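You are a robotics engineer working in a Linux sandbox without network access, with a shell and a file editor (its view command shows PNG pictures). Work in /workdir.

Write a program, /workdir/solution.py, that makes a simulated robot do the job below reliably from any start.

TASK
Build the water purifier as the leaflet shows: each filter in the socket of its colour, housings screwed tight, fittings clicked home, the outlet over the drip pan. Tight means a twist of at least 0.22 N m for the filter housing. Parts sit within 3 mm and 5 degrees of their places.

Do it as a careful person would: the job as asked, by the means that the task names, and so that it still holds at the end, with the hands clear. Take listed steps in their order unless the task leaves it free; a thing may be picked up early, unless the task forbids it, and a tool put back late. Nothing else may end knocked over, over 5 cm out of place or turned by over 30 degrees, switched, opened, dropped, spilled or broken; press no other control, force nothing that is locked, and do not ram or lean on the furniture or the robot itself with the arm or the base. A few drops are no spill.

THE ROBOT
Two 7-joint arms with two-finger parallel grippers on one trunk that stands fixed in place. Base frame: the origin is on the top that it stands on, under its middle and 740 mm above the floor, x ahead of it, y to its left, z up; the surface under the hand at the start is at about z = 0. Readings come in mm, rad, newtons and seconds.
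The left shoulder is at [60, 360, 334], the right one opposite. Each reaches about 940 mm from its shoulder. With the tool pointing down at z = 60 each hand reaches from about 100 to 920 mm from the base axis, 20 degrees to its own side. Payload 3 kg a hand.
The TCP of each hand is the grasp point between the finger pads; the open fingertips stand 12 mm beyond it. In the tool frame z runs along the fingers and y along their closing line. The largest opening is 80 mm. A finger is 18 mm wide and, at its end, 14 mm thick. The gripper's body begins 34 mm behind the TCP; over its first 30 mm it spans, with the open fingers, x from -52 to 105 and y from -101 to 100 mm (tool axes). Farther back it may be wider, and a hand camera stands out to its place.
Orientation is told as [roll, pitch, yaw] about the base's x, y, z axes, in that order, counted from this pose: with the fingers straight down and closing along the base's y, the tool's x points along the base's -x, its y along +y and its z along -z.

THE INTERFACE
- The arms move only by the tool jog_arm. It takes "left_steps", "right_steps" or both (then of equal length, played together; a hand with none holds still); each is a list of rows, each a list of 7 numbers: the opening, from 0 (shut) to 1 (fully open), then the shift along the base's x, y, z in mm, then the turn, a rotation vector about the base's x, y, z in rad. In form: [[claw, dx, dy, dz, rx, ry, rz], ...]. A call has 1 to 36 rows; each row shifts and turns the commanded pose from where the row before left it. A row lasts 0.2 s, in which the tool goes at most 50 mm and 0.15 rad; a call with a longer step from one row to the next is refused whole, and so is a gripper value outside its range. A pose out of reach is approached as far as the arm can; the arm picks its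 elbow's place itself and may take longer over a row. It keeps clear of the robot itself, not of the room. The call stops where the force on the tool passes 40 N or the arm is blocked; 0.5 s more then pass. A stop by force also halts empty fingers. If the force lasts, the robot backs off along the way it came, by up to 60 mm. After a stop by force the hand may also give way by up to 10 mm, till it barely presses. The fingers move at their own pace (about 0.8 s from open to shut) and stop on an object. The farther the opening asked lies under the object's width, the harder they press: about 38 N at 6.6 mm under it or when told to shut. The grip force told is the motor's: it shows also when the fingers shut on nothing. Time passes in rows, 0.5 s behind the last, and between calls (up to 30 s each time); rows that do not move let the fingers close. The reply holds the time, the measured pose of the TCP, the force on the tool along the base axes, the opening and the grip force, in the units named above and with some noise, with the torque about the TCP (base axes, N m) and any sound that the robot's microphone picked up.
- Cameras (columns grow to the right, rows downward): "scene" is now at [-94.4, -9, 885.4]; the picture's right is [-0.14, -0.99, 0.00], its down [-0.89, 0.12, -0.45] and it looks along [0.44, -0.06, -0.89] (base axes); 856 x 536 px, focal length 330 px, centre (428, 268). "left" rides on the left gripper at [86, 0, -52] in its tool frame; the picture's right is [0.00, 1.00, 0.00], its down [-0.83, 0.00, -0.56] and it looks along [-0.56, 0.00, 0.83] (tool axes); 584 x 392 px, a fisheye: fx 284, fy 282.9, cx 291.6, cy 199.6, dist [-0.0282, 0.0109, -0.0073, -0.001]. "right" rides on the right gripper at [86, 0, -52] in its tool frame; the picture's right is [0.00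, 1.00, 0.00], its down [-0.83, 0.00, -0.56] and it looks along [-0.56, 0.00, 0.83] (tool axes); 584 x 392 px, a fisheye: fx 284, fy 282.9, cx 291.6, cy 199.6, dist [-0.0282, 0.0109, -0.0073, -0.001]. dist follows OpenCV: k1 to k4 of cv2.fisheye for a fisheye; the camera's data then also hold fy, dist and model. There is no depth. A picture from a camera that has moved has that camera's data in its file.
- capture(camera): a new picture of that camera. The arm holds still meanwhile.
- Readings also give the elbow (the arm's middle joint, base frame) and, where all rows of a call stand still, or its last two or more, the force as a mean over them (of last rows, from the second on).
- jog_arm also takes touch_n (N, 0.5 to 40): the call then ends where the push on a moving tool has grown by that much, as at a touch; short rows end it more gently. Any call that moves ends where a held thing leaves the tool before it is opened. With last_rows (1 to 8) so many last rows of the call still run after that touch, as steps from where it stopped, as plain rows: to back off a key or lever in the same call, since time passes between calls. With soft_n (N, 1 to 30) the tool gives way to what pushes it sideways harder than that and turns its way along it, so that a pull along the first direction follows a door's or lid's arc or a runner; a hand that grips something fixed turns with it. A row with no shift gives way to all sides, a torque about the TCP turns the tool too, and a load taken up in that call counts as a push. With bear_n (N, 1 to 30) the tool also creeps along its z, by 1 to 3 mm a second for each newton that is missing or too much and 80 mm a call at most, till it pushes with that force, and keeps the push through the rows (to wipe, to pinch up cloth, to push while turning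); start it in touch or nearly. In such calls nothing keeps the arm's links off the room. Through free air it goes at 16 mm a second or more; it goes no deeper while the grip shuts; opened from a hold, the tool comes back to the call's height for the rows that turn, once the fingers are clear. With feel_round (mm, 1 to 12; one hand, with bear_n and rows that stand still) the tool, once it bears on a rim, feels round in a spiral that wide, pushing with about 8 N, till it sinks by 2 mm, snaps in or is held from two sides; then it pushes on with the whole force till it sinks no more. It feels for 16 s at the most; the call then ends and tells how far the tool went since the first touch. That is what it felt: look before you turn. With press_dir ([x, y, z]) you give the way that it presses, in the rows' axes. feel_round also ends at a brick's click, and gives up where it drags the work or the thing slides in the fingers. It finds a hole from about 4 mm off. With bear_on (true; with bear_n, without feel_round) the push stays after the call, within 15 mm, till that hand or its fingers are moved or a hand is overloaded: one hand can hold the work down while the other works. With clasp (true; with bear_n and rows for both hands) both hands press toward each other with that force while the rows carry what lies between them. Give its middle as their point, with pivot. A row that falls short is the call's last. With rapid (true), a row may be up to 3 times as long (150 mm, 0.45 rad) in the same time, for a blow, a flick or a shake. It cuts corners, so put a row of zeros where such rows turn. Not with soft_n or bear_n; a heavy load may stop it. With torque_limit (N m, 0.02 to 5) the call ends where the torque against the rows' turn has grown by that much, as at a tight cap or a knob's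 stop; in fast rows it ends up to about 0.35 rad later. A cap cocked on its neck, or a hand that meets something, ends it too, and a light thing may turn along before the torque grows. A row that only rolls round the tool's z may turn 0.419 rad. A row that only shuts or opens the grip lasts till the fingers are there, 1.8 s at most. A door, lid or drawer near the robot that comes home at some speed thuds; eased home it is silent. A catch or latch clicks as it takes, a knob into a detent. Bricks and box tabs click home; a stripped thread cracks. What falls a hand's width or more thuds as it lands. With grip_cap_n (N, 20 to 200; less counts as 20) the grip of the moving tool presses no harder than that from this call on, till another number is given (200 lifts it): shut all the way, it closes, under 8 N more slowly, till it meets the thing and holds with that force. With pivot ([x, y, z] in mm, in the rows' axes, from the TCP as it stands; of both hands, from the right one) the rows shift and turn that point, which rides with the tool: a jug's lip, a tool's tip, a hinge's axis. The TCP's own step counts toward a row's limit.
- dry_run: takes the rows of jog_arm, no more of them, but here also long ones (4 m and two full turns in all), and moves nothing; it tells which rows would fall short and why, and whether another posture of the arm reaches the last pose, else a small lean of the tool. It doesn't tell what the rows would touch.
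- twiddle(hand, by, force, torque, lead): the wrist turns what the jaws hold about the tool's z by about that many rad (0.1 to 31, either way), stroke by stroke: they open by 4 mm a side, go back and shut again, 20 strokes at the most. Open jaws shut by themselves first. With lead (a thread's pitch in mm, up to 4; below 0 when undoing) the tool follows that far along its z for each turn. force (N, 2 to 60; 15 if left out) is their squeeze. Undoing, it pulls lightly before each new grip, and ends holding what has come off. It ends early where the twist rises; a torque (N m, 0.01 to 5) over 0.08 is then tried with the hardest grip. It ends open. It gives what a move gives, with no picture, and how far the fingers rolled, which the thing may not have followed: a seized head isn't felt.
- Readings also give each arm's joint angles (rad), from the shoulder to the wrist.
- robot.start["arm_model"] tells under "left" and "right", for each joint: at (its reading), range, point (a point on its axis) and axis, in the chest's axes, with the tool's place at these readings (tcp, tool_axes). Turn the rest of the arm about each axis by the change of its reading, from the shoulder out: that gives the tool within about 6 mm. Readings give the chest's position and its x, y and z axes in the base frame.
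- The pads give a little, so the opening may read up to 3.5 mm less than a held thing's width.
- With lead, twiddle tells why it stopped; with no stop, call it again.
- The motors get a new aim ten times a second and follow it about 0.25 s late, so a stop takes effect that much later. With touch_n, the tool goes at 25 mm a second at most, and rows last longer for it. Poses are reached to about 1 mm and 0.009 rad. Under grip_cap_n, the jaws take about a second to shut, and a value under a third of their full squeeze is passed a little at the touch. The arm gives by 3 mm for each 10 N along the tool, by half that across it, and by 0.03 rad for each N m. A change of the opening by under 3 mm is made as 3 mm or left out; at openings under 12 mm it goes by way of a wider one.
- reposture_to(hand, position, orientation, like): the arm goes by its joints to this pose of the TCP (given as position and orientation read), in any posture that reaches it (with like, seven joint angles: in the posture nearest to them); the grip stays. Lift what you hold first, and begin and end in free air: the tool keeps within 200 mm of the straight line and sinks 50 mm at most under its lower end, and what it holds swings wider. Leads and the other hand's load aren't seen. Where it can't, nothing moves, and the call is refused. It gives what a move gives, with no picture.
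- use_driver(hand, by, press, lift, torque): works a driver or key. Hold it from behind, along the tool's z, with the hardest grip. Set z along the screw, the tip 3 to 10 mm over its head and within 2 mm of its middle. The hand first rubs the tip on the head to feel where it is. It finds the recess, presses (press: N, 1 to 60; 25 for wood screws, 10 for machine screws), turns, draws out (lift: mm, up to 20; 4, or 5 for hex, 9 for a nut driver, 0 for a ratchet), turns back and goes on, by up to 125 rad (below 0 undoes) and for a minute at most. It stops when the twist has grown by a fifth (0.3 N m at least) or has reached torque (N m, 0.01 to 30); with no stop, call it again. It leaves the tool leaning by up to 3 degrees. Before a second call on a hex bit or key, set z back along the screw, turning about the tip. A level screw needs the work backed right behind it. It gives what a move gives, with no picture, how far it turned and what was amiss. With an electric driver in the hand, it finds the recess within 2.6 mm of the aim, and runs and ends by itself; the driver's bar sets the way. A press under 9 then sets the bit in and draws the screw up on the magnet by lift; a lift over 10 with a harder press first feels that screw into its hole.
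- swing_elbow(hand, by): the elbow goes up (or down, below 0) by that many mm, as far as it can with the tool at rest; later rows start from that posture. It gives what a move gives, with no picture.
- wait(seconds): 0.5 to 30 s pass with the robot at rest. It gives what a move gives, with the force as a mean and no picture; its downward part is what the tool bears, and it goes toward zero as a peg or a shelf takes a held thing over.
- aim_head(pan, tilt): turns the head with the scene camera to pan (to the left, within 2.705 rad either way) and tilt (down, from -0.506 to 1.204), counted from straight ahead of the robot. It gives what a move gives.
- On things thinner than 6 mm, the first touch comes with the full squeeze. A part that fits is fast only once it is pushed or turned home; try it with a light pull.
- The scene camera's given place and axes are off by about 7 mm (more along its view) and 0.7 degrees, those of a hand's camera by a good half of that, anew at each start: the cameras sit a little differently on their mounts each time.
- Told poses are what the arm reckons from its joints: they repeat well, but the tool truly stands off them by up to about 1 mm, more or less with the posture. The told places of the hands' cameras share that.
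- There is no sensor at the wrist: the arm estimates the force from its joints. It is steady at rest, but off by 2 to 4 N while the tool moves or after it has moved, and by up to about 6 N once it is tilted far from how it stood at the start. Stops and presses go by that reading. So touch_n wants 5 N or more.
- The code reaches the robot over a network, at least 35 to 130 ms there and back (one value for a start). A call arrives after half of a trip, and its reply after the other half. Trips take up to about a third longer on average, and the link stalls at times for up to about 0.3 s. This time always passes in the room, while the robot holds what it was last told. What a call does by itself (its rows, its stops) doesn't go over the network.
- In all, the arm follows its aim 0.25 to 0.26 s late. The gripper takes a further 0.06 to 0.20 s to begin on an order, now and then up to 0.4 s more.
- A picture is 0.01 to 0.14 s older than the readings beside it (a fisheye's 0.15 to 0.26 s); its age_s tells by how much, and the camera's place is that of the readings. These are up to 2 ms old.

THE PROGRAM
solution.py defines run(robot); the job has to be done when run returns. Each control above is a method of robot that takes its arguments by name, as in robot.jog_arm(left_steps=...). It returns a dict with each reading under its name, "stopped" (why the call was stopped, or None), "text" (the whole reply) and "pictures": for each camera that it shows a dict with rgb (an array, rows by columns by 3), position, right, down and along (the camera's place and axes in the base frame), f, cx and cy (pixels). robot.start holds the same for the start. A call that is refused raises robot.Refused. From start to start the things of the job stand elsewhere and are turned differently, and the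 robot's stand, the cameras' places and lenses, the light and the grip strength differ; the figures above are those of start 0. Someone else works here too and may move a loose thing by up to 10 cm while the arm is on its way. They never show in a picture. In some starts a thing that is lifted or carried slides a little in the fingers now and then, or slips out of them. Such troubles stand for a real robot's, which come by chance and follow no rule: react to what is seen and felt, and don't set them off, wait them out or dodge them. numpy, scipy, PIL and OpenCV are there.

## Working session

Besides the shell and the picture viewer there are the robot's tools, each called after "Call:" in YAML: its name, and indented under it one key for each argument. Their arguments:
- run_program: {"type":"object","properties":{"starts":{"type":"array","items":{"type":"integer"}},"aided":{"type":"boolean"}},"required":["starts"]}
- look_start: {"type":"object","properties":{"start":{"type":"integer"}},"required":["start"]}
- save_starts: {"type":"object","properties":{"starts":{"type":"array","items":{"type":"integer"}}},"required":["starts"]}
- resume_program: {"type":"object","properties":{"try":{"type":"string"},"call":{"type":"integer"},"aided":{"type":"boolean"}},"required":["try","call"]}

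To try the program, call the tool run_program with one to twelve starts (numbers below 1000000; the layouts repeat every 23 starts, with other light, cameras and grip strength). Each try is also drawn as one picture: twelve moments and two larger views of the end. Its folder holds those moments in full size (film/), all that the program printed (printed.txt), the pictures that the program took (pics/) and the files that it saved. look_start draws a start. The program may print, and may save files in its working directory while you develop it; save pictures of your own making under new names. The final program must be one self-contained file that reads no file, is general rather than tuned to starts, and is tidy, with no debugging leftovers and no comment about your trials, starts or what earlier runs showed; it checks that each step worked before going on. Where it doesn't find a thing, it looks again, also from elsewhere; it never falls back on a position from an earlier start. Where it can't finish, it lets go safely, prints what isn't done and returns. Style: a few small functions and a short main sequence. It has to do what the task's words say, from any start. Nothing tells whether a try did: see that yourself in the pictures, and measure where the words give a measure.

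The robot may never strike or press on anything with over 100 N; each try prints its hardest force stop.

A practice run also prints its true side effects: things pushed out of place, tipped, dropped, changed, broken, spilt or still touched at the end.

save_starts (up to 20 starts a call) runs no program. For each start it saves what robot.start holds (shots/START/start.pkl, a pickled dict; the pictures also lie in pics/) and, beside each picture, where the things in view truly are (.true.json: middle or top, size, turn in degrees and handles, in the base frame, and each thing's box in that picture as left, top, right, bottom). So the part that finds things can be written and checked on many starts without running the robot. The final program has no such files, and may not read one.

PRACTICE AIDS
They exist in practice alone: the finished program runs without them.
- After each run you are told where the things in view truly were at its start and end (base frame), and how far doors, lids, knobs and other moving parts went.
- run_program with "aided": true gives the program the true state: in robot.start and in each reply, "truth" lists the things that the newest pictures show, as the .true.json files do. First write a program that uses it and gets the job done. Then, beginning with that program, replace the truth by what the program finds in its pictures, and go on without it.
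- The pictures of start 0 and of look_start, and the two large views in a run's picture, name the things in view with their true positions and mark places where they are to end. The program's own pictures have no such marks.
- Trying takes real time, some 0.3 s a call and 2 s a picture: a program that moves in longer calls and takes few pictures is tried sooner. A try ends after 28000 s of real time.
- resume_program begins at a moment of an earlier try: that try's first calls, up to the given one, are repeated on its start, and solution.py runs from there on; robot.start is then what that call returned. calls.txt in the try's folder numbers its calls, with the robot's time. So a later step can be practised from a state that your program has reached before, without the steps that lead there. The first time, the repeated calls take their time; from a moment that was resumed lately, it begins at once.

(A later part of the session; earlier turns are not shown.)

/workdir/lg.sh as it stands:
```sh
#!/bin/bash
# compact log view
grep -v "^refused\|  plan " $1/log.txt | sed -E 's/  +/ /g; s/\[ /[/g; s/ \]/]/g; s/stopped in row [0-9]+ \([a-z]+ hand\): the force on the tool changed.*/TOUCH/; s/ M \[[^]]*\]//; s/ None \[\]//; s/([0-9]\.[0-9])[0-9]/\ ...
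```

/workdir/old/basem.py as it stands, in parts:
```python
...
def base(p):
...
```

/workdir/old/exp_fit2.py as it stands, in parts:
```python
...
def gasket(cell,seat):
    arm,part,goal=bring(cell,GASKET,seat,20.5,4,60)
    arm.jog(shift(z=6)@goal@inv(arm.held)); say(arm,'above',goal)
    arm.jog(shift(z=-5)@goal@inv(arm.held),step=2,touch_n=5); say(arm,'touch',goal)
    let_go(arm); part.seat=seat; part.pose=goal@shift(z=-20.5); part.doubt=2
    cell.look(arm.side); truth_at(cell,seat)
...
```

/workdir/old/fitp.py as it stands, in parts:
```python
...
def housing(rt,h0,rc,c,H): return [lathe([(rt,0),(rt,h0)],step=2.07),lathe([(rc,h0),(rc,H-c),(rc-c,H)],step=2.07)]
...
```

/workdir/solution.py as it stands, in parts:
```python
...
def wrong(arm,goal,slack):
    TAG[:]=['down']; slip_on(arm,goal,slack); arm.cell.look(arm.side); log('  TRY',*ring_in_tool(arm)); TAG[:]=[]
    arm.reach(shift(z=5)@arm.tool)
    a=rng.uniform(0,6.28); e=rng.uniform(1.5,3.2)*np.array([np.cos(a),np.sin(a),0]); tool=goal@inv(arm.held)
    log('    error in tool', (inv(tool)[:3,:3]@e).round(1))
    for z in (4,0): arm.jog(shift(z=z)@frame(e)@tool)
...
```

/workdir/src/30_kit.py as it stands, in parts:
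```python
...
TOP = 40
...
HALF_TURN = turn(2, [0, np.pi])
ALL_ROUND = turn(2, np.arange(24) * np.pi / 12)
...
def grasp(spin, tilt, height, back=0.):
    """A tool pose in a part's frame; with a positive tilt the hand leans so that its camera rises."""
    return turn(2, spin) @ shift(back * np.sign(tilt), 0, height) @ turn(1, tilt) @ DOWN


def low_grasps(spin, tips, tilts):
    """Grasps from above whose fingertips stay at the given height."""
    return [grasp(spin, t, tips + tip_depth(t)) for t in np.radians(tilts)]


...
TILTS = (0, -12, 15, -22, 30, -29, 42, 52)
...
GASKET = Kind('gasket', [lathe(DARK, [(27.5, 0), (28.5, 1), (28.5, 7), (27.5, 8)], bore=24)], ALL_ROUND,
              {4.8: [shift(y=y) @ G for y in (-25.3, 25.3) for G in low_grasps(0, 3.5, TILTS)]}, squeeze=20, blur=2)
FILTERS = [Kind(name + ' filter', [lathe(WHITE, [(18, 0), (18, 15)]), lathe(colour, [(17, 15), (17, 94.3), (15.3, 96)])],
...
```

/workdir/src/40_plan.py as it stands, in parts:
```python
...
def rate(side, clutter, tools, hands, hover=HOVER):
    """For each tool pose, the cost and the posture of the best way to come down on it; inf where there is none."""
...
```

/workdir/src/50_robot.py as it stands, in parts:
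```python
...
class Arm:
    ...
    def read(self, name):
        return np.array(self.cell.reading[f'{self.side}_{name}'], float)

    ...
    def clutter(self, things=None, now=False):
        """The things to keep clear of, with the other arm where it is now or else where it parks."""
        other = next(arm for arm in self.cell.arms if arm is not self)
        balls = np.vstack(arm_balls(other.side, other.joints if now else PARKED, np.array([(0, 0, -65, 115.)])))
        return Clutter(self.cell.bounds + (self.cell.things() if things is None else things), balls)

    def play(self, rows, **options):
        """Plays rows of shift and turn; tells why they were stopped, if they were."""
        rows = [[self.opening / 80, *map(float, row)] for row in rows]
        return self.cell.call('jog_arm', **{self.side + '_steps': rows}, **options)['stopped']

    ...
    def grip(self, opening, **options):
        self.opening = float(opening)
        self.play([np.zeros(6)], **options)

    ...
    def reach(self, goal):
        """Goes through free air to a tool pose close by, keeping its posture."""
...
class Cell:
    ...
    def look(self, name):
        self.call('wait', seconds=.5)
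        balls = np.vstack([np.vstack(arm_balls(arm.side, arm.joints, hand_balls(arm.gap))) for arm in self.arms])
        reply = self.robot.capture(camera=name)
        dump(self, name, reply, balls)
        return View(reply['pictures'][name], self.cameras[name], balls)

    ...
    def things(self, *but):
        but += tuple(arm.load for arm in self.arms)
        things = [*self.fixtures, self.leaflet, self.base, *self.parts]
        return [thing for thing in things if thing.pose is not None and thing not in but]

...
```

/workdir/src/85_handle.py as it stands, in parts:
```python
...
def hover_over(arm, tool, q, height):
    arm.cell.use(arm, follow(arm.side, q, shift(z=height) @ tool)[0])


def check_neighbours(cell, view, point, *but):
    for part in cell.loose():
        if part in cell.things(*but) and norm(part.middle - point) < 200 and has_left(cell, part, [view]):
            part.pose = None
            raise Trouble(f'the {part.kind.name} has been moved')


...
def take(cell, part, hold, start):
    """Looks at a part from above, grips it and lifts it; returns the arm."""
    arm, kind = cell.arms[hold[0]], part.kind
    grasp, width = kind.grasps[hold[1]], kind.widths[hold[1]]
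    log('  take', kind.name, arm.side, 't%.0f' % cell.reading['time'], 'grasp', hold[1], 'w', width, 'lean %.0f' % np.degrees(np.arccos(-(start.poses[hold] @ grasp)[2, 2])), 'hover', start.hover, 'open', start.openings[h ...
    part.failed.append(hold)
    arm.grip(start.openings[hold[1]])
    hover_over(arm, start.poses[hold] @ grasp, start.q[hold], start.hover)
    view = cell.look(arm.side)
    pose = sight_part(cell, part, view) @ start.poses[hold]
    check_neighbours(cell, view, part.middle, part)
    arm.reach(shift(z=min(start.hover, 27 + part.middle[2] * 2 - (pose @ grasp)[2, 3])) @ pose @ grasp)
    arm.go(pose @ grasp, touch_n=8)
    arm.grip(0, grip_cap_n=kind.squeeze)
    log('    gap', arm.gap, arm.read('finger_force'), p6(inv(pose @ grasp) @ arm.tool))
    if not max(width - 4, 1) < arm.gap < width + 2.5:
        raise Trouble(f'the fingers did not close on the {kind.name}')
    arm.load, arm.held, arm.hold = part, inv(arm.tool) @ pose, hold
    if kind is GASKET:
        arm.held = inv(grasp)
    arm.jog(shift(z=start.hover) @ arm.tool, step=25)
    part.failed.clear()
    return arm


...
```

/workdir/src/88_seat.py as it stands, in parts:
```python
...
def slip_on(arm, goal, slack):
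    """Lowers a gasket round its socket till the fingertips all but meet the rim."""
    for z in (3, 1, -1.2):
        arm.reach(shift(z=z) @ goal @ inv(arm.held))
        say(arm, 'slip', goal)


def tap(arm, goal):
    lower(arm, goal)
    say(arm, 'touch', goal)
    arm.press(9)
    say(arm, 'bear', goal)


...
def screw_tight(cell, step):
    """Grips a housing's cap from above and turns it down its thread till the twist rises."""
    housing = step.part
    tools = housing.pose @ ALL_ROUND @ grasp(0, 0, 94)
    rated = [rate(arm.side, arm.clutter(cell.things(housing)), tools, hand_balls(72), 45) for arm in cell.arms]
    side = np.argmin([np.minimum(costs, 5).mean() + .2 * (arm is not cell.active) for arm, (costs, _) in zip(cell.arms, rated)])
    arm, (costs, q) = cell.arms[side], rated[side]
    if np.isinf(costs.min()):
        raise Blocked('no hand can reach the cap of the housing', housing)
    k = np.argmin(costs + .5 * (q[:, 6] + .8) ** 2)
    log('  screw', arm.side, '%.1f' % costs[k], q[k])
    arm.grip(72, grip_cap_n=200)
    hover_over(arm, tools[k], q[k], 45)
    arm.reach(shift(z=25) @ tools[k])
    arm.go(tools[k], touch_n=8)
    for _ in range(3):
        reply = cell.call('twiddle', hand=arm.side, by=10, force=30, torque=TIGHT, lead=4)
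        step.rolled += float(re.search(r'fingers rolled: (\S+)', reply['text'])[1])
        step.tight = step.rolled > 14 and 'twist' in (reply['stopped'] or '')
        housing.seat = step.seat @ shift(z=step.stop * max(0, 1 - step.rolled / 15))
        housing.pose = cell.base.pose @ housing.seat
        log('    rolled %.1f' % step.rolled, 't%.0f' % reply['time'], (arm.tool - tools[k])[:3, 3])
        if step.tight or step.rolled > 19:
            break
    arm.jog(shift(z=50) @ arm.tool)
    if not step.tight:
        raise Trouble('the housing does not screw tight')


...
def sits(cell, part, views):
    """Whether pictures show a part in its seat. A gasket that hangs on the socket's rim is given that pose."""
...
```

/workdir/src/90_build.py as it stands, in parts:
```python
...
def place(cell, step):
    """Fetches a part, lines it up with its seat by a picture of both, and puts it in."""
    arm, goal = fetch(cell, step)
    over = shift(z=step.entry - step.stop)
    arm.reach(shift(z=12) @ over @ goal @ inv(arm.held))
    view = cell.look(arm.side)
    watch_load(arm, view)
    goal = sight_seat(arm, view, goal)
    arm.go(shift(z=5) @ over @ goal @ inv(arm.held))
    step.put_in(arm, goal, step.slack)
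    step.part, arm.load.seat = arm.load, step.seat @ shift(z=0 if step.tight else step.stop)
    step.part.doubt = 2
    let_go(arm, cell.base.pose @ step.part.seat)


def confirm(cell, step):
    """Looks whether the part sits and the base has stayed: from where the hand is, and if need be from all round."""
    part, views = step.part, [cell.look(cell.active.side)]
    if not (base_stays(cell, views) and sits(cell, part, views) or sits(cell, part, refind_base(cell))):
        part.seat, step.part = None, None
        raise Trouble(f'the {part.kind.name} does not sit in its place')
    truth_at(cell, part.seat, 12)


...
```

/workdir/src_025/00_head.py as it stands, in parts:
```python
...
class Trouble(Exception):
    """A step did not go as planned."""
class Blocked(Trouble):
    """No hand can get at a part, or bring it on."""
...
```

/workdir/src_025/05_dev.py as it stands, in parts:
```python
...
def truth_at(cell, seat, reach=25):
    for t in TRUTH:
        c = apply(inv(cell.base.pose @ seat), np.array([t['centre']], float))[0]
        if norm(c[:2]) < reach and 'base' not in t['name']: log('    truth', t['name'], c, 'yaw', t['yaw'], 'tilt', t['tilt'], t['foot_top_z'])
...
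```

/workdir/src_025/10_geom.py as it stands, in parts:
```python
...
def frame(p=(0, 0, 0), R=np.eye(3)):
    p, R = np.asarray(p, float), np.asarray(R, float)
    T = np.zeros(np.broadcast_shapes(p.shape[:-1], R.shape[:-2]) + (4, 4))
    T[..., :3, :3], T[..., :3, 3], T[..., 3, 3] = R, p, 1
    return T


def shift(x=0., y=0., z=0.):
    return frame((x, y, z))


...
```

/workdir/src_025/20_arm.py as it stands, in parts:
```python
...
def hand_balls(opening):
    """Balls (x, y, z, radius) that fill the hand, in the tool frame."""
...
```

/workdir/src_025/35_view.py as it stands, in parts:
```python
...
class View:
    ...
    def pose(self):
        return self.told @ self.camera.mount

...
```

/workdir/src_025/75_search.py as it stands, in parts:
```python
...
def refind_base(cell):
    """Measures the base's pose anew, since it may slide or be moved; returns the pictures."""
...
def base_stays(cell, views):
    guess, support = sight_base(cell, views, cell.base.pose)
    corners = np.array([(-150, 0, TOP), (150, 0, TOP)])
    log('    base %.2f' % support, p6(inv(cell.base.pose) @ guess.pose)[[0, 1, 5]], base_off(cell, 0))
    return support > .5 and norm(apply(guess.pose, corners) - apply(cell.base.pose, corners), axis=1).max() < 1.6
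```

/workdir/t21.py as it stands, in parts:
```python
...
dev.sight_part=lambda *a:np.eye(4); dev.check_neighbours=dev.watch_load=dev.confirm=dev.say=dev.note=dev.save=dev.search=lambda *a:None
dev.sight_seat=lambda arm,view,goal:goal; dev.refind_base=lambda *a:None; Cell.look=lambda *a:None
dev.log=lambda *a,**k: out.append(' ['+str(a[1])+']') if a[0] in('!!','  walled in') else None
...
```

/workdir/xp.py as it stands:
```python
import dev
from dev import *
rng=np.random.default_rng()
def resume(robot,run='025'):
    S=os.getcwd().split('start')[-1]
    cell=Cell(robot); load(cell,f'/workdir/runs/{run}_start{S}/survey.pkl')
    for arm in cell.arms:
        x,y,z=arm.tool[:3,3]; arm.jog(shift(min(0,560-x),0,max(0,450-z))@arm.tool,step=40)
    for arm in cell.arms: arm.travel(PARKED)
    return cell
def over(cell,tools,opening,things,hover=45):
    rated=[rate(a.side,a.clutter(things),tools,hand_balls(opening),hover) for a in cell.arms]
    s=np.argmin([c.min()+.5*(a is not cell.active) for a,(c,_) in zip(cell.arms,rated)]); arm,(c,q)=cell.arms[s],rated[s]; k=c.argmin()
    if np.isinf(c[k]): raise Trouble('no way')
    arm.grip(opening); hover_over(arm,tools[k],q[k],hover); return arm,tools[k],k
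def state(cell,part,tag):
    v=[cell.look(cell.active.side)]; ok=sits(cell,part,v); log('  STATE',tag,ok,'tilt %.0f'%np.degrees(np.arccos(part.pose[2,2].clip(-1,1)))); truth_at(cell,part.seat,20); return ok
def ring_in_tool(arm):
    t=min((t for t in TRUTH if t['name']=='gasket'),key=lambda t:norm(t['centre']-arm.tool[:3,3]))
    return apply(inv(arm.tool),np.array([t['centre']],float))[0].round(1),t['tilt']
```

Call:
run_program:
  starts: [43,34,29,27]
  aided: true

```text
start 43: the program ran to its end; ended at 263 s after 194 calls; force stops 0; side effects: none; picture: runs/028_start43/film.png
truly, at the start (base frame, mm): purifier base middle [345.0, 17.0, 31.0], turned -90.0 degrees; sediment filter middle [598.0, -260.0, 48.0], turned 86.0 degrees; gasket middle [150.0, -28.0, 4.0], turned -133.0 degrees; carbon filter middle [340.0, 282.0, 48.0], turned 91.0 degrees; gasket middle [120.0, 69.0, 4.0], turned 155.0 degrees; membrane filter middle [373.0, 525.0, 48.0], turned 139.0 degrees; gasket middle [373.0, -262.0, 4.0], turned 89.0 degrees; mineral filter middle [129.0, -212.0, 48.0], turned -89.0 degrees; drip pan middle [256.0, -232.0, 9.0], turned 25.0 degrees; drip grid middle [513.0, 256.0, 10.0], turned 26.0 degrees; filter housing middle [252.0, 311.0, 29.0], turned 95.0 degrees; filter housing middle [327.0, -354.0, 29.0], turned -8.0 degrees; filter housing middle [401.0, 439.0, 29.0], turned -22.0 degrees; filter housing middle [218.0, -376.0, 29.0], turned 87.0 degrees; pressure gauge middle [432.0, -460.0, 13.0], turned 88.0 degrees; flow knob middle [492.0, 164.0, 10.0], turned -9.0 degrees
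truly, at the end (base frame, mm): purifier base middle [345.0, 17.0, 31.0], turned -90.0 degrees; gasket middle [396.0, -118.0, 44.0], turned 138.0 degrees; sediment filter middle [598.0, -260.0, 48.0], turned 86.0 degrees; gasket middle [397.0, 62.0, 44.0], turned -14.0 degrees; carbon filter middle [340.0, 282.0, 48.0], turned 91.0 degrees; gasket middle [396.0, -28.0, 44.0], turned 10.0 degrees; membrane filter middle [373.0, 525.0, 48.0], turned 139.0 degrees; gasket middle [397.0, 151.0, 44.0], turned 89.0 degrees; mineral filter middle [129.0, -212.0, 48.0], turned -89.0 degrees; drip pan middle [256.0, -232.0, 9.0], turned 25.0 degrees; drip grid middle [513.0, 256.0, 10.0], turned 26.0 degrees; filter housing middle [252.0, 311.0, 29.0], turned 95.0 degrees; filter housing middle [327.0, -354.0, 29.0], turned -8.0 degrees; filter housing middle [401.0, 439.0, 29.0], turned -22.0 degrees; filter housing middle [218.0, -376.0, 29.0], turned 87.0 degrees; pressure gauge middle [432.0, -460.0, 13.0], turned 88.0 degrees

start 34: the program crashed; ended at 271 s after 194 calls; force stops 0; side effects: purifier gasket1 is still touched; picture: runs/028_start34/film.png
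truly, at the start (base frame, mm): purifier base middle [335.0, 150.0, 31.0], turned -90.0 degrees; gasket middle [153.0, 244.0, 4.0], turned 131.0 degrees; sediment filter middle [498.0, -34.0, 48.0], turned 88.0 degrees; gasket middle [174.0, -84.0, 4.0], turned -17.0 degrees; carbon filter middle [522.0, 299.0, 48.0], turned -50.0 degrees; gasket middle [362.0, 589.0, 4.0], turned -40.0 degrees; membrane filter middle [416.0, 472.0, 48.0], turned 49.0 degrees; gasket middle [121.0, -176.0, 4.0], turned 122.0 degrees; mineral filter middle [210.0, -283.0, 48.0], turned -100.0 degrees; drip pan middle [527.0, -113.0, 9.0], turned 1.0 degrees; drip grid middle [583.0, 461.0, 10.0], turned 134.0 degrees; filter housing middle [263.0, 451.0, 29.0], turned 14.0 degrees; filter housing middle [418.0, -102.0, 29.0], turned 85.0 degrees; filter housing middle [239.0, 545.0, 29.0], turned -1.0 degrees; filter housing middle [473.0, -232.0, 29.0], turned 117.0 degrees; pressure gauge middle [336.0, -174.0, 13.0], turned 34.0 degrees
truly, at the end (base frame, mm): 
Traceback (most recent call last):
  File "solution.py", line 26, in run
    log('STEP',st.name); place(cell,st); ok=state(cell,st.part,'placed')
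                         ~~~~~^^^^^^^^^
  File "/workdir/src/90_build.py", line 66, in place
    step.put_in(arm, goal, step.slack)
    ~~~~~~~~~~~^^^^^^^^^^^^^^^^^^^^^^^
  File "solution.py", line 4, in wrong
    TAG[:]=['down']; slip_on(arm,goal,slack); arm.cell.look(arm.side); log('  TRY',*ring_in_tool(arm)); TAG[:]=[]
                                                                                    ~~~~~~~~~~~~^^^^^
  File "/workdir/xp.py", line 19, in ring_in_tool
    t=min((t for t in TRUTH if t['name']=='gasket'),key=lambda t:norm(t['centre']-arm.tool[:3,3]))
ValueError: min() iterable argument is empty

start 29: the program ran to its end; ended at 271 s after 208 calls; force stops 0; side effects: none; picture: runs/028_start29/film.png
truly, at the start (base frame, mm): purifier base middle [345.0, -21.0, 31.0], turned -90.0 degrees; gasket middle [377.0, 234.0, 4.0], turned -77.0 degrees; sediment filter middle [211.0, -330.0, 48.0], turned -86.0 degrees; gasket middle [125.0, -9.0, 4.0], turned -47.0 degrees; carbon filter middle [280.0, 307.0, 48.0], turned 18.0 degrees; gasket middle [468.0, 383.0, 4.0], turned -127.0 degrees; membrane filter middle [498.0, 12.0, 48.0], turned 101.0 degrees; gasket middle [307.0, -320.0, 4.0], turned 39.0 degrees; mineral filter middle [495.0, -61.0, 48.0], turned 86.0 degrees; drip pan middle [587.0, -338.0, 9.0], turned 83.0 degrees; drip grid middle [517.0, 289.0, 10.0], turned -17.0 degrees; filter housing middle [361.0, 398.0, 29.0], turned 121.0 degrees; filter housing middle [452.0, -267.0, 29.0], turned 171.0 degrees; filter housing middle [180.0, 474.0, 29.0], turned -46.0 degrees; filter housing middle [387.0, -432.0, 29.0], turned 111.0 degrees; pressure gauge middle [69.0, -184.0, 13.0], turned -3.0 degrees
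truly, at the end (base frame, mm): purifier base middle [345.0, -21.0, 31.0], turned -90.0 degrees; gasket middle [397.0, 114.0, 44.0], turned -73.0 degrees; sediment filter middle [211.0, -330.0, 48.0], turned -86.0 degrees; gasket middle [396.0, -157.0, 44.0], turned -67.0 degrees; carbon filter middle [280.0, 307.0, 48.0], turned 18.0 degrees; gasket middle [397.0, 23.0, 44.0], turned -159.0 degrees; membrane filter middle [498.0, 12.0, 48.0], turned 101.0 degrees; gasket middle [396.0, -67.0, 44.0], turned -138.0 degrees; mineral filter middle [495.0, -61.0, 48.0], turned 86.0 degrees; drip pan middle [587.0, -338.0, 9.0], turned 83.0 degrees; drip grid middle [517.0, 289.0, 10.0], turned -17.0 degrees; filter housing middle [361.0, 398.0, 29.0], turned 121.0 degrees; filter housing middle [452.0, -267.0, 29.0], turned 171.0 degrees; filter housing middle [387.0, -432.0, 29.0], turned 111.0 degrees; pressure gauge middle [69.0, -184.0, 13.0], turned -3.0 degrees; flow knob middle [496.0, 214.0, 10.0], turned 92.0 degrees

start 27: the program ran to its end; ended at 275 s after 192 calls; force stops 0; side effects: none; picture: runs/028_start27/film.png
truly, at the start (base frame, mm): purifier base middle [330.0, 246.0, 31.0], turned -89.0 degrees; gasket middle [246.0, 776.0, 4.0], turned 65.0 degrees; sediment filter middle [459.0, -132.0, 48.0], turned -170.0 degrees; gasket middle [151.0, 244.0, 4.0], turned 134.0 degrees; carbon filter middle [383.0, 491.0, 48.0], turned 166.0 degrees; gasket middle [338.0, 635.0, 4.0], turned -111.0 degrees; membrane filter middle [451.0, 548.0, 48.0], turned -141.0 degrees; gasket middle [274.0, -36.0, 4.0], turned -178.0 degrees; mineral filter middle [419.0, -188.0, 48.0], turned 94.0 degrees; drip pan middle [505.0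, 39.0, 9.0], turned 168.0 degrees; drip grid middle [509.0, 261.0, 10.0], turned 131.0 degrees; filter housing middle [528.0, 491.0, 29.0], turned -93.0 degrees; filter housing middle [502.0, 154.0, 29.0], turned 159.0 degrees; filter housing middle [479.0, 356.0, 29.0], turned -92.0 degrees; filter housing middle [567.0, -154.0, 29.0], turned -57.0 degrees; pressure gauge middle [145.0, 59.0, 13.0], turned -162.0 degrees
truly, at the end (base frame, mm): purifier base middle [330.0, 246.0, 31.0], turned -89.0 degrees; gasket middle [381.0, 293.0, 44.0], turned 64.0 degrees; sediment filter middle [459.0, -132.0, 48.0], turned -170.0 degrees; gasket middle [383.0, 111.0, 44.0], turned 162.0 degrees; carbon filter middle [383.0, 491.0, 48.0], turned 166.0 degrees; gasket middle [385.0, 198.0, 59.0], turned 176.0 degrees; membrane filter middle [451.0, 548.0, 48.0], turned -141.0 degrees; gasket middle [381.0, 382.0, 44.0], turned -86.0 degrees; mineral filter middle [419.0, -188.0, 48.0], turned 94.0 degrees; drip pan middle [505.0, 39.0, 9.0], turned 168.0 degrees; drip grid middle [509.0, 261.0, 10.0], turned 131.0 degrees; filter housing middle [528.0, 491.0, 29.0], turned -93.0 degrees; filter housing middle [502.0, 154.0, 29.0], turned 159.0 degrees; filter housing middle [479.0, 356.0, 29.0], turned -92.0 degrees; filter housing middle [567.0, -154.0, 29.0], turned -57.0 degrees; pressure gauge middle [145.0, 59.0, 13.0], turned -162.0 degrees
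```

```bash
cd /workdir; for s in 43 34 29 27; do echo == $s; ./lg.sh runs/028_start$s 140 | grep 'STATE\|truth\|TRY\|!!\| at \[\|slip t\|error in' | sed -E 's/yaw [-0-9.]* //; s/ slip t[0-9]+ \[([^ ]+ [^ ]+ [^ ]+).*/(\1)/; s/truth gasket//; s/ \[[0-9.]+, [0-9.]+\]//; s/error in tool/e/' | tr '\n' ' ' | sed -E 's/ at /\n     at /g; s/([^)] )\(/\1\n(/g' ; echo; done
```

```text
== 43
(-0.2 -0.5 2.7) (-0.1 -0.2 0.7) (-0.2 -0.1 -1.3)  TRY [-0.3 -25.5 11.] 0  e [1.3 2.2 -0.]  STATE placed False tilt 21   [-1.4 0.4 19.0] tilt 20 
     at [19.1 0.0 32.2] [24.8 0.5 17.3] [-1.1 0.3 1.3]   STATE poked True tilt 0   [1.5 -0.5 4.0] tilt 0 
(0.1 0.2 2.5) (0.1 0.3 1.3) (0.1 0.5 -1.2)  TRY [-0.6 -25.4 11.] 1  e [2.2 -1.1 -0.]  STATE placed False tilt 19   [-0.4 -1.4 19.] tilt 18 
     at [18.3 -0.4 31.9] [24.6 0.6 13.3] [0.2 0.1 3.]   STATE poked True tilt 0   [0.5 -0.4 4.] tilt 0 
(-0.4 -0.2 2.8) (-0.3 -0.2 1.2) (-0.2 -0.2 -1.7)  TRY [-0.4 25.4 11.7] 0  e [-0.3 1.5 -0.]  STATE placed False tilt 13   [-0.4 -1.3 18.9] tilt 15 
     at [18.7 0.1 30.0] [22.2 1.9 28.1] [-4.6 0.4 8.]   STATE poked False tilt 15   [-0.4 -0.3 19.9] tilt 16 
     at [18.1 0.4 30.8] [20.5 -0.0 22.1] [-6.4 0.2 9.4]   STATE poked True tilt 0   [0.5 -1.3 3.9] tilt 0 
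(0.2 0.2 3.3) (-0.1 0.1 0.7) (-0.2 -0.0 -1.1)  TRY [-0.6 -25.6 12.1] 0  e [1.8 -0. 0.]  STATE placed False tilt 26   [-1.4 -1.2 18.9] tilt 20 
     at [19.2 0.0 30.6] [25.1 0.6 12.7] [-0.8 -0.2 3.2]   STATE poked True tilt 0   [0.5 -1.3 3.9] tilt 0 
== 34
(-0.1 0.4 2.8) (-0.5 0.3 0.7) (-0.4 0.5 -1.3)  TRY [0.4 -25.6 11.9] 0  e [1.5 1.3 -0.]  STATE placed False tilt 16   [-0.9 0.7 19.0] tilt 15 
     at [18.8 0. 30.2] [24.8 -0.0 20.8] [0.7 -0.4 0.5]   STATE poked False tilt 11   [0.1 -0.2 17.0] tilt 9 
     at [18.3 0.4 25.6] [21.0 1.4 22.5] [-7.4 0.5 9.5]   STATE poked True tilt 0   [0.0 -0.2 4.0] tilt 0 
(-0.1 0.4 3.0) (-0.1 0.4 0.9) (0.0 0.2 -1.2)  TRY [0.4 -24.5 11.2] 0  e [-2.8 -0.5 0.]  STATE placed False tilt 26   [3.1 -0.3 19.0] tilt 28 
     at [19.7 -0.7 33.4] [27.6 -0.8 28.8] [5.4 0.6 8.1]   STATE poked False tilt 27   [-3.9 -0.3 19.0] tilt 28 
     at [17.7 0.4 35.6] [21.9 0.5 30.0] [-1.4 -1.6 10.9]   STATE poked False tilt 26   [-2.9 -1.3 20.0] tilt 27 
     at [18.0 0.0 35.4] [23.5 1.1 30.0] [-1.1 -2.9 9.5]   STATE poked False tilt 12 
(-0.5 0.2 2.9) (-0.4 0.2 1.1) (-0.4 0.3 -1.3)  TRY [0.3 -25.4 11.6] 1  e [1.2 1.1 -0.]  STATE placed False tilt 14   [-0.9 -0.4 17.9] tilt 13 
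     at [18.6 0.4 26.2] [21.2 0.4 22.1] [-10.8 -6.0 12.9]   STATE poked True tilt 0   [-0.9 -0.4 3.9] tilt 0 
(-0.2 0.7 3.4) (-0.2 0.7 1.4) (-0.2 0.3 -1.2) 
== 29
(-0.3 -0.4 3.3) (0.2 -0.4 0.7) (0.4 -0.2 -1.2)  TRY [0.9 25. 11.8] 0  e [-0.7 2.1 -0.]  STATE placed False tilt 20   [-1.3 -1.4 18.9] tilt 22 
     at [18.8 0.0 32.2] [24.4 -0.2 13.0] [0.6 0.4 1.2]   STATE poked True tilt 0   [-0.3 0.5 3.9] tilt 0 
(-0.2 -0.3 3.3) (-0.2 -0.3 1.0) (-0.3 -0.3 -0.9)  TRY [0.3 -26. 11.7] 1  e [2.2 -0.6 -0.]  STATE placed False tilt 24   [-0.3 -1.8 19.9] tilt 23 
     at [18.7 -0.7 34.0] [24.0 0.0 16.2] [-1.6 -0.9 0.5]   STATE poked True tilt 0   [0.6 0.1 3.9] tilt 0 !! the gasket slipped out of the fingers 
(0.2 0.4 2.7) (0.2 0.4 1.4) (0.2 0.4 -0.6)  TRY [-0.3 25.2 11.] 180  e [2.3 0.9 -0.]  STATE placed False tilt 19   [-1.3 0.7 18.9] tilt 161 
     at [19.1 -0.3 29.7] [24.0 -0.3 14.3] [1.3 -0.3 1.8]   STATE poked True tilt 0   [0.6 -0.2 3.9] tilt 180 
(-0.3 0.3 3.0) (-0.3 0.3 1.6) (-0.2 0.2 -0.6)  TRY [0.1 -25.1 11.6] 0  e [-1.2 1.1 0.]  STATE placed True tilt 0   [0.6 0.2 3.8] tilt 0 
== 27
(0.0 0.0 3.1) (-0.0 0.0 1.1) (-0.0 0.1 -1.3)  TRY [-0.2 -25.4 11.5] 0  e [0.6 2.9 0.]  STATE placed True tilt 0   [-0.3 0.3 3.9] tilt 0 
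(-0.5 -0.3 3.4) (0.4 0.1 1.0) (-0.0 -0.5 -0.2)  TRY [-0. 25.4 11.1] 1  e [1.5 -2.3 0.]  STATE placed False tilt 18   [0.7 1.1 18.8] tilt 17 
     at [18.0 0.5 31.1] [25.3 0.7 13.0] [1.2 0.3 -0.3]   STATE poked True tilt 0   [-1.3 0.1 3.8] tilt 0 
(0.6 0.1 2.6) (0.3 -0.1 1.2) (0.1 0.4 0.6)  TRY [0.7 -25.2 11.9] 0  e [2.3 -1.1 -0.]  STATE placed False tilt 29   [-2.3 -3.0 18.8] tilt 29 
     at [19.0 0.3 34.7] [28.7 0.1 27.3] [8.6 -0.1 5.7]   STATE poked False tilt 31   [3.7 2.9 18.8] tilt 33 
     at [19.5 0.5 31.4] [21.0 -0.5 22.3] [-5.9 2.2 11.]   STATE poked False tilt 32   [3.7 2.9 18.8] tilt 33 
     at [19.3 -0.0 33.4] [24.9 -0.2 15.1] [0.5 -0.1 1.5]   STATE poked False tilt 32   [3.7 2.9 18.8] tilt 33 
(-0.0 -0.1 2.6) (0.1 -0.3 1.5) (0.2 -0.1 -0.9)  TRY [-0.5 24.7 11.5] 1  e [2.5 -0.6 0.]  STATE placed False tilt 23   [1.7 -1.2 18.7] tilt 23 
     at [18.3 0.5 32.1] [24.6 0.0 10.5] [-0.3 -0. 1.4]   STATE poked True tilt 0   [0.7 -0.2 3.7] tilt 0 
```

```bash
cd /workdir
python - <<'E'
def sub(f,a,b):
    s=open(f).read(); assert s.count(a)==1,(f,a,s.count(a)); open(f,'w').write(s.replace(a,b))
sub('src/30_kit.py','''{4.8: [shift(y=y) @ G for y in (-25.3, 25.3) for G in low_grasps(0, 3.5, TILTS)]}, squeeze=20, blur=2)''',
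'''{4.8: [shift(y=y) @ G for y in (-25.3, 25.3) for G in low_grasps(0, 3.5, [0]) + low_grasps(0, 2.2, TILTS[1:])]},
              squeeze=20, blur=2)''')
sub('src/85_handle.py','''    arm.go(pose @ grasp, touch_n=8)
''','''    arm.go(pose @ grasp, touch_n=8)
    arm.reach(pose @ grasp)
''')
sub('src/85_handle.py','''def check_neighbours(''','''def approach(cell, tools, opening, hover, part, extra=lambda q: 0):
    """Brings the hand that is best placed for it over one of these poses at a part; returns the arm and that pose."""
    rated = [rate(arm.side, arm.clutter(cell.things(part)), tools, hand_balls(opening), hover) for arm in cell.arms]
    side = np.argmin([np.minimum(costs, 5).mean() + .2 * (arm is not cell.active) for arm, (costs, _) in zip(cell.arms, rated)])
    arm, (costs, q) = cell.arms[side], rated[side]
    if np.isinf(costs.min()):
        raise Blocked(f'no hand can reach the {part.kind.name}', part)
    k = np.argmin(costs + extra(q))
    arm.grip(opening, grip_cap_n=200)
    hover_over(arm, tools[k], q[k], hover)
    return arm, tools[k]


def check_neighbours(''')
s=open('src/88_seat.py').read()
a=s.index("    tools = housing.pose @ ALL_ROUND @ grasp(0, 0, 94)"); b=s.index("    for _ in range(3):\n        reply")
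s=s[:a]+'''    arm, tool = approach(cell, housing.pose @ ALL_ROUND @ grasp(0, 0, 94), 72, 45, housing, lambda q: .5 * (q[:, 6] + .8) ** 2)
    arm.reach(shift(z=25) @ tool)
    arm.go(tool, touch_n=8)
'''+s[b:]
s=s.replace("(arm.tool - tools[k])[:3, 3]","(arm.tool - tool)[:3, 3]")
s=s.replace('''def tap(arm''','''def free_gasket(cell, gasket):
    """Presses on the high side of a gasket that is wedged on its socket, and draws it out over the rim."""
    high = frame((cell.base.pose @ gasket.seat)[:3, 3], rot(2, np.arctan2(*-gasket.pose[1::-1, 2])))
    arm, tool = approach(cell, high @ shift(27, 0, 54) @ HALF_TURN @ DOWN, 0, 30, gasket)
    arm.reach(tool)
    arm.jog(shift(z=-22) @ tool, step=2, touch_n=6)
    arm.play(np.outer([0] * 2 + [.85] * 8 + [0] * 4, np.r_[high[:3, 0], 0, 0, 0]), bear_n=10)
    arm.jog(shift(z=70) @ arm.tool)


def tap(arm''')
open('src/88_seat.py','w').write(s)
sub('src/90_build.py','''    part, views = step.part, [cell.look(cell.active.side)]
    if not (base_stays(cell, views) and sits(cell, part, views) or sits(cell, part, refind_base(cell))):
        part.seat, step.part = None, None
        raise Trouble(f'the {part.kind.name} does not sit in its place')
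    truth_at(cell, part.seat, 12)
''','''    part = step.part
    for pushes_left in (2, 1, 0):
        views = [cell.look(cell.active.side)]
        if base_stays(cell, views) and sits(cell, part, views) or sits(cell, part, refind_base(cell)):
            return truth_at(cell, part.seat, 12)
        if not (pushes_left and part.kind is GASKET and part.pose[2, 3] > TOP + 5):
            break
        free_gasket(cell, part)
    part.seat, step.part = None, None
    raise Trouble(f'the {part.kind.name} does not sit in its place')
''')
sub('src/90_build.py','''    arm.go(shift(z=5) @ over @ goal @ inv(arm.held))
''','''    arm.reach(shift(z=5) @ over @ goal @ inv(arm.held))
''')
sub('src/88_seat.py','''    for z in (3, 1, -1.2):''','''    for z in (2.5, -1.2):''')
E
printf "import sys; sys.path.insert(0,'/workdir')\nfrom dev import *\n" > solution.py; sed -i 's/dev.sight_seat=lambda/dev.truth_at=lambda *a:None; dev.sight_seat=lambda/' t21.py; (python t21.py 0 5 9 & python t21.py 19 22 20; wait) 2>&1 | cut -c1-900
```

```text
0 52s  gas:R(1) gas:L(1) gas:R4:-0/16(6) gas:L4:-0/16(7) fil:L(0) fil:R(0) fil:R(0) fil:R(0) hou:R(1) hou:L(1) hou:R(1) hou:R57:-90/90(4) jum:R(1) jum:R(3) jum:L(0) jum:R(1) jum:L(1) jum:L(0) gau:L40:-35/32_(3) kno:L(0) pan:R(1) gri:L(0) out:L(1) out:L(0)
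19 66s  gas:L(1) gas:L(1) gas:R4:-0/16(3) gas:R(1) gas:R(1) [drip pan] pan:R(0) fil:R(0) fil:L(0) fil:L(0) fil:R(0) hou:L(1) hou:R(0) hou:L(2) hou:L(0) jum:R(1) jum:L(2) jum:R(0) jum:L(2) jum:R(2) jum:L(1) gau:R(0) kno:R(1) pan:R(0) gri:L(1) out:L(1) out:L(0)
5 64s  gas:R(2) gas:L(1) gas:L(1) gas:L4:52/17(4) gas:L(1) fil:L(1) fil:L(0) fil:R(2) fil:L(0) hou:L(1) hou:L(0) hou:R(0) [no free way for the right arm] hou:L57:75/90(3) jum:L(1) jum:R(1) jum:R(0) jum:L(2) jum:R(0) jum:L(1) gau:R(1) kno:R(0) pan:R(1) gri:R(1) out:L(1) out:R(0)
22 67s  gas:R(1) gas:L(2) gas:L4:-0/16(4) [no way to move the gasket] fil:L(1) gas:L4:52/17(4) gas:R(1) fil:L(0) fil:L(0) fil:L(0) fil:R(1) hou:L(1) hou:L(1) hou:L(1) hou:L(1) jum:L(2) jum:R(0) jum:L(1) jum:R(1) jum:R(1) jum:R(0) gau:R(0) kno:R(0) pan:R(0) gri:L(1) out:L(2) out:R(0)
9 49s  gas:R(1) gas:L(1) gas:L(2) gas:L(1) gas:R(3) gas:L(1) fil:L(1) fil:R(1) fil:R(1) fil:L(1) hou:L(1) hou:R(1) hou:L(1) hou:L(1) jum:L(1) jum:L(2) jum:L(1) jum:R(1) gau:R(2) kno:L(0) pan:L71:52/21(5) gri:L(2) out:L(3) out:L(0)
20 50s  gas:L(1) gas:L(2) gas:R(3) gas:L4:52/17(4) gas:L(1) fil:R(0) fil:R(0) fil:L(0) fil:L(1) hou:R(0) hou:L(1) hou:L(1) hou:R57:-30/90*_(5) jum:R(1) jum:L(2) jum:R(1) jum:R(1) gau:R(0) kno:R(0) pan:L(1) gri:L(0) out:L(1) out:L(0)
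```

```bash
cd /workdir; cat solution.py; ls runs | tail -5; python -c "import solution; print('ok')"; grep -n "def free_gasket\|def approach\|def slip_on" src/*.py
```

```text
import sys; sys.path.insert(0,'/workdir')
from dev import *
027_start43
028_start27
028_start29
028_start34
028_start43
ok
src/85_handle.py:9:def approach(cell, tools, opening, hover, part, extra=lambda q: 0):
src/88_seat.py:13:def slip_on(arm, goal, slack):
src/88_seat.py:20:def free_gasket(cell, gasket):
```

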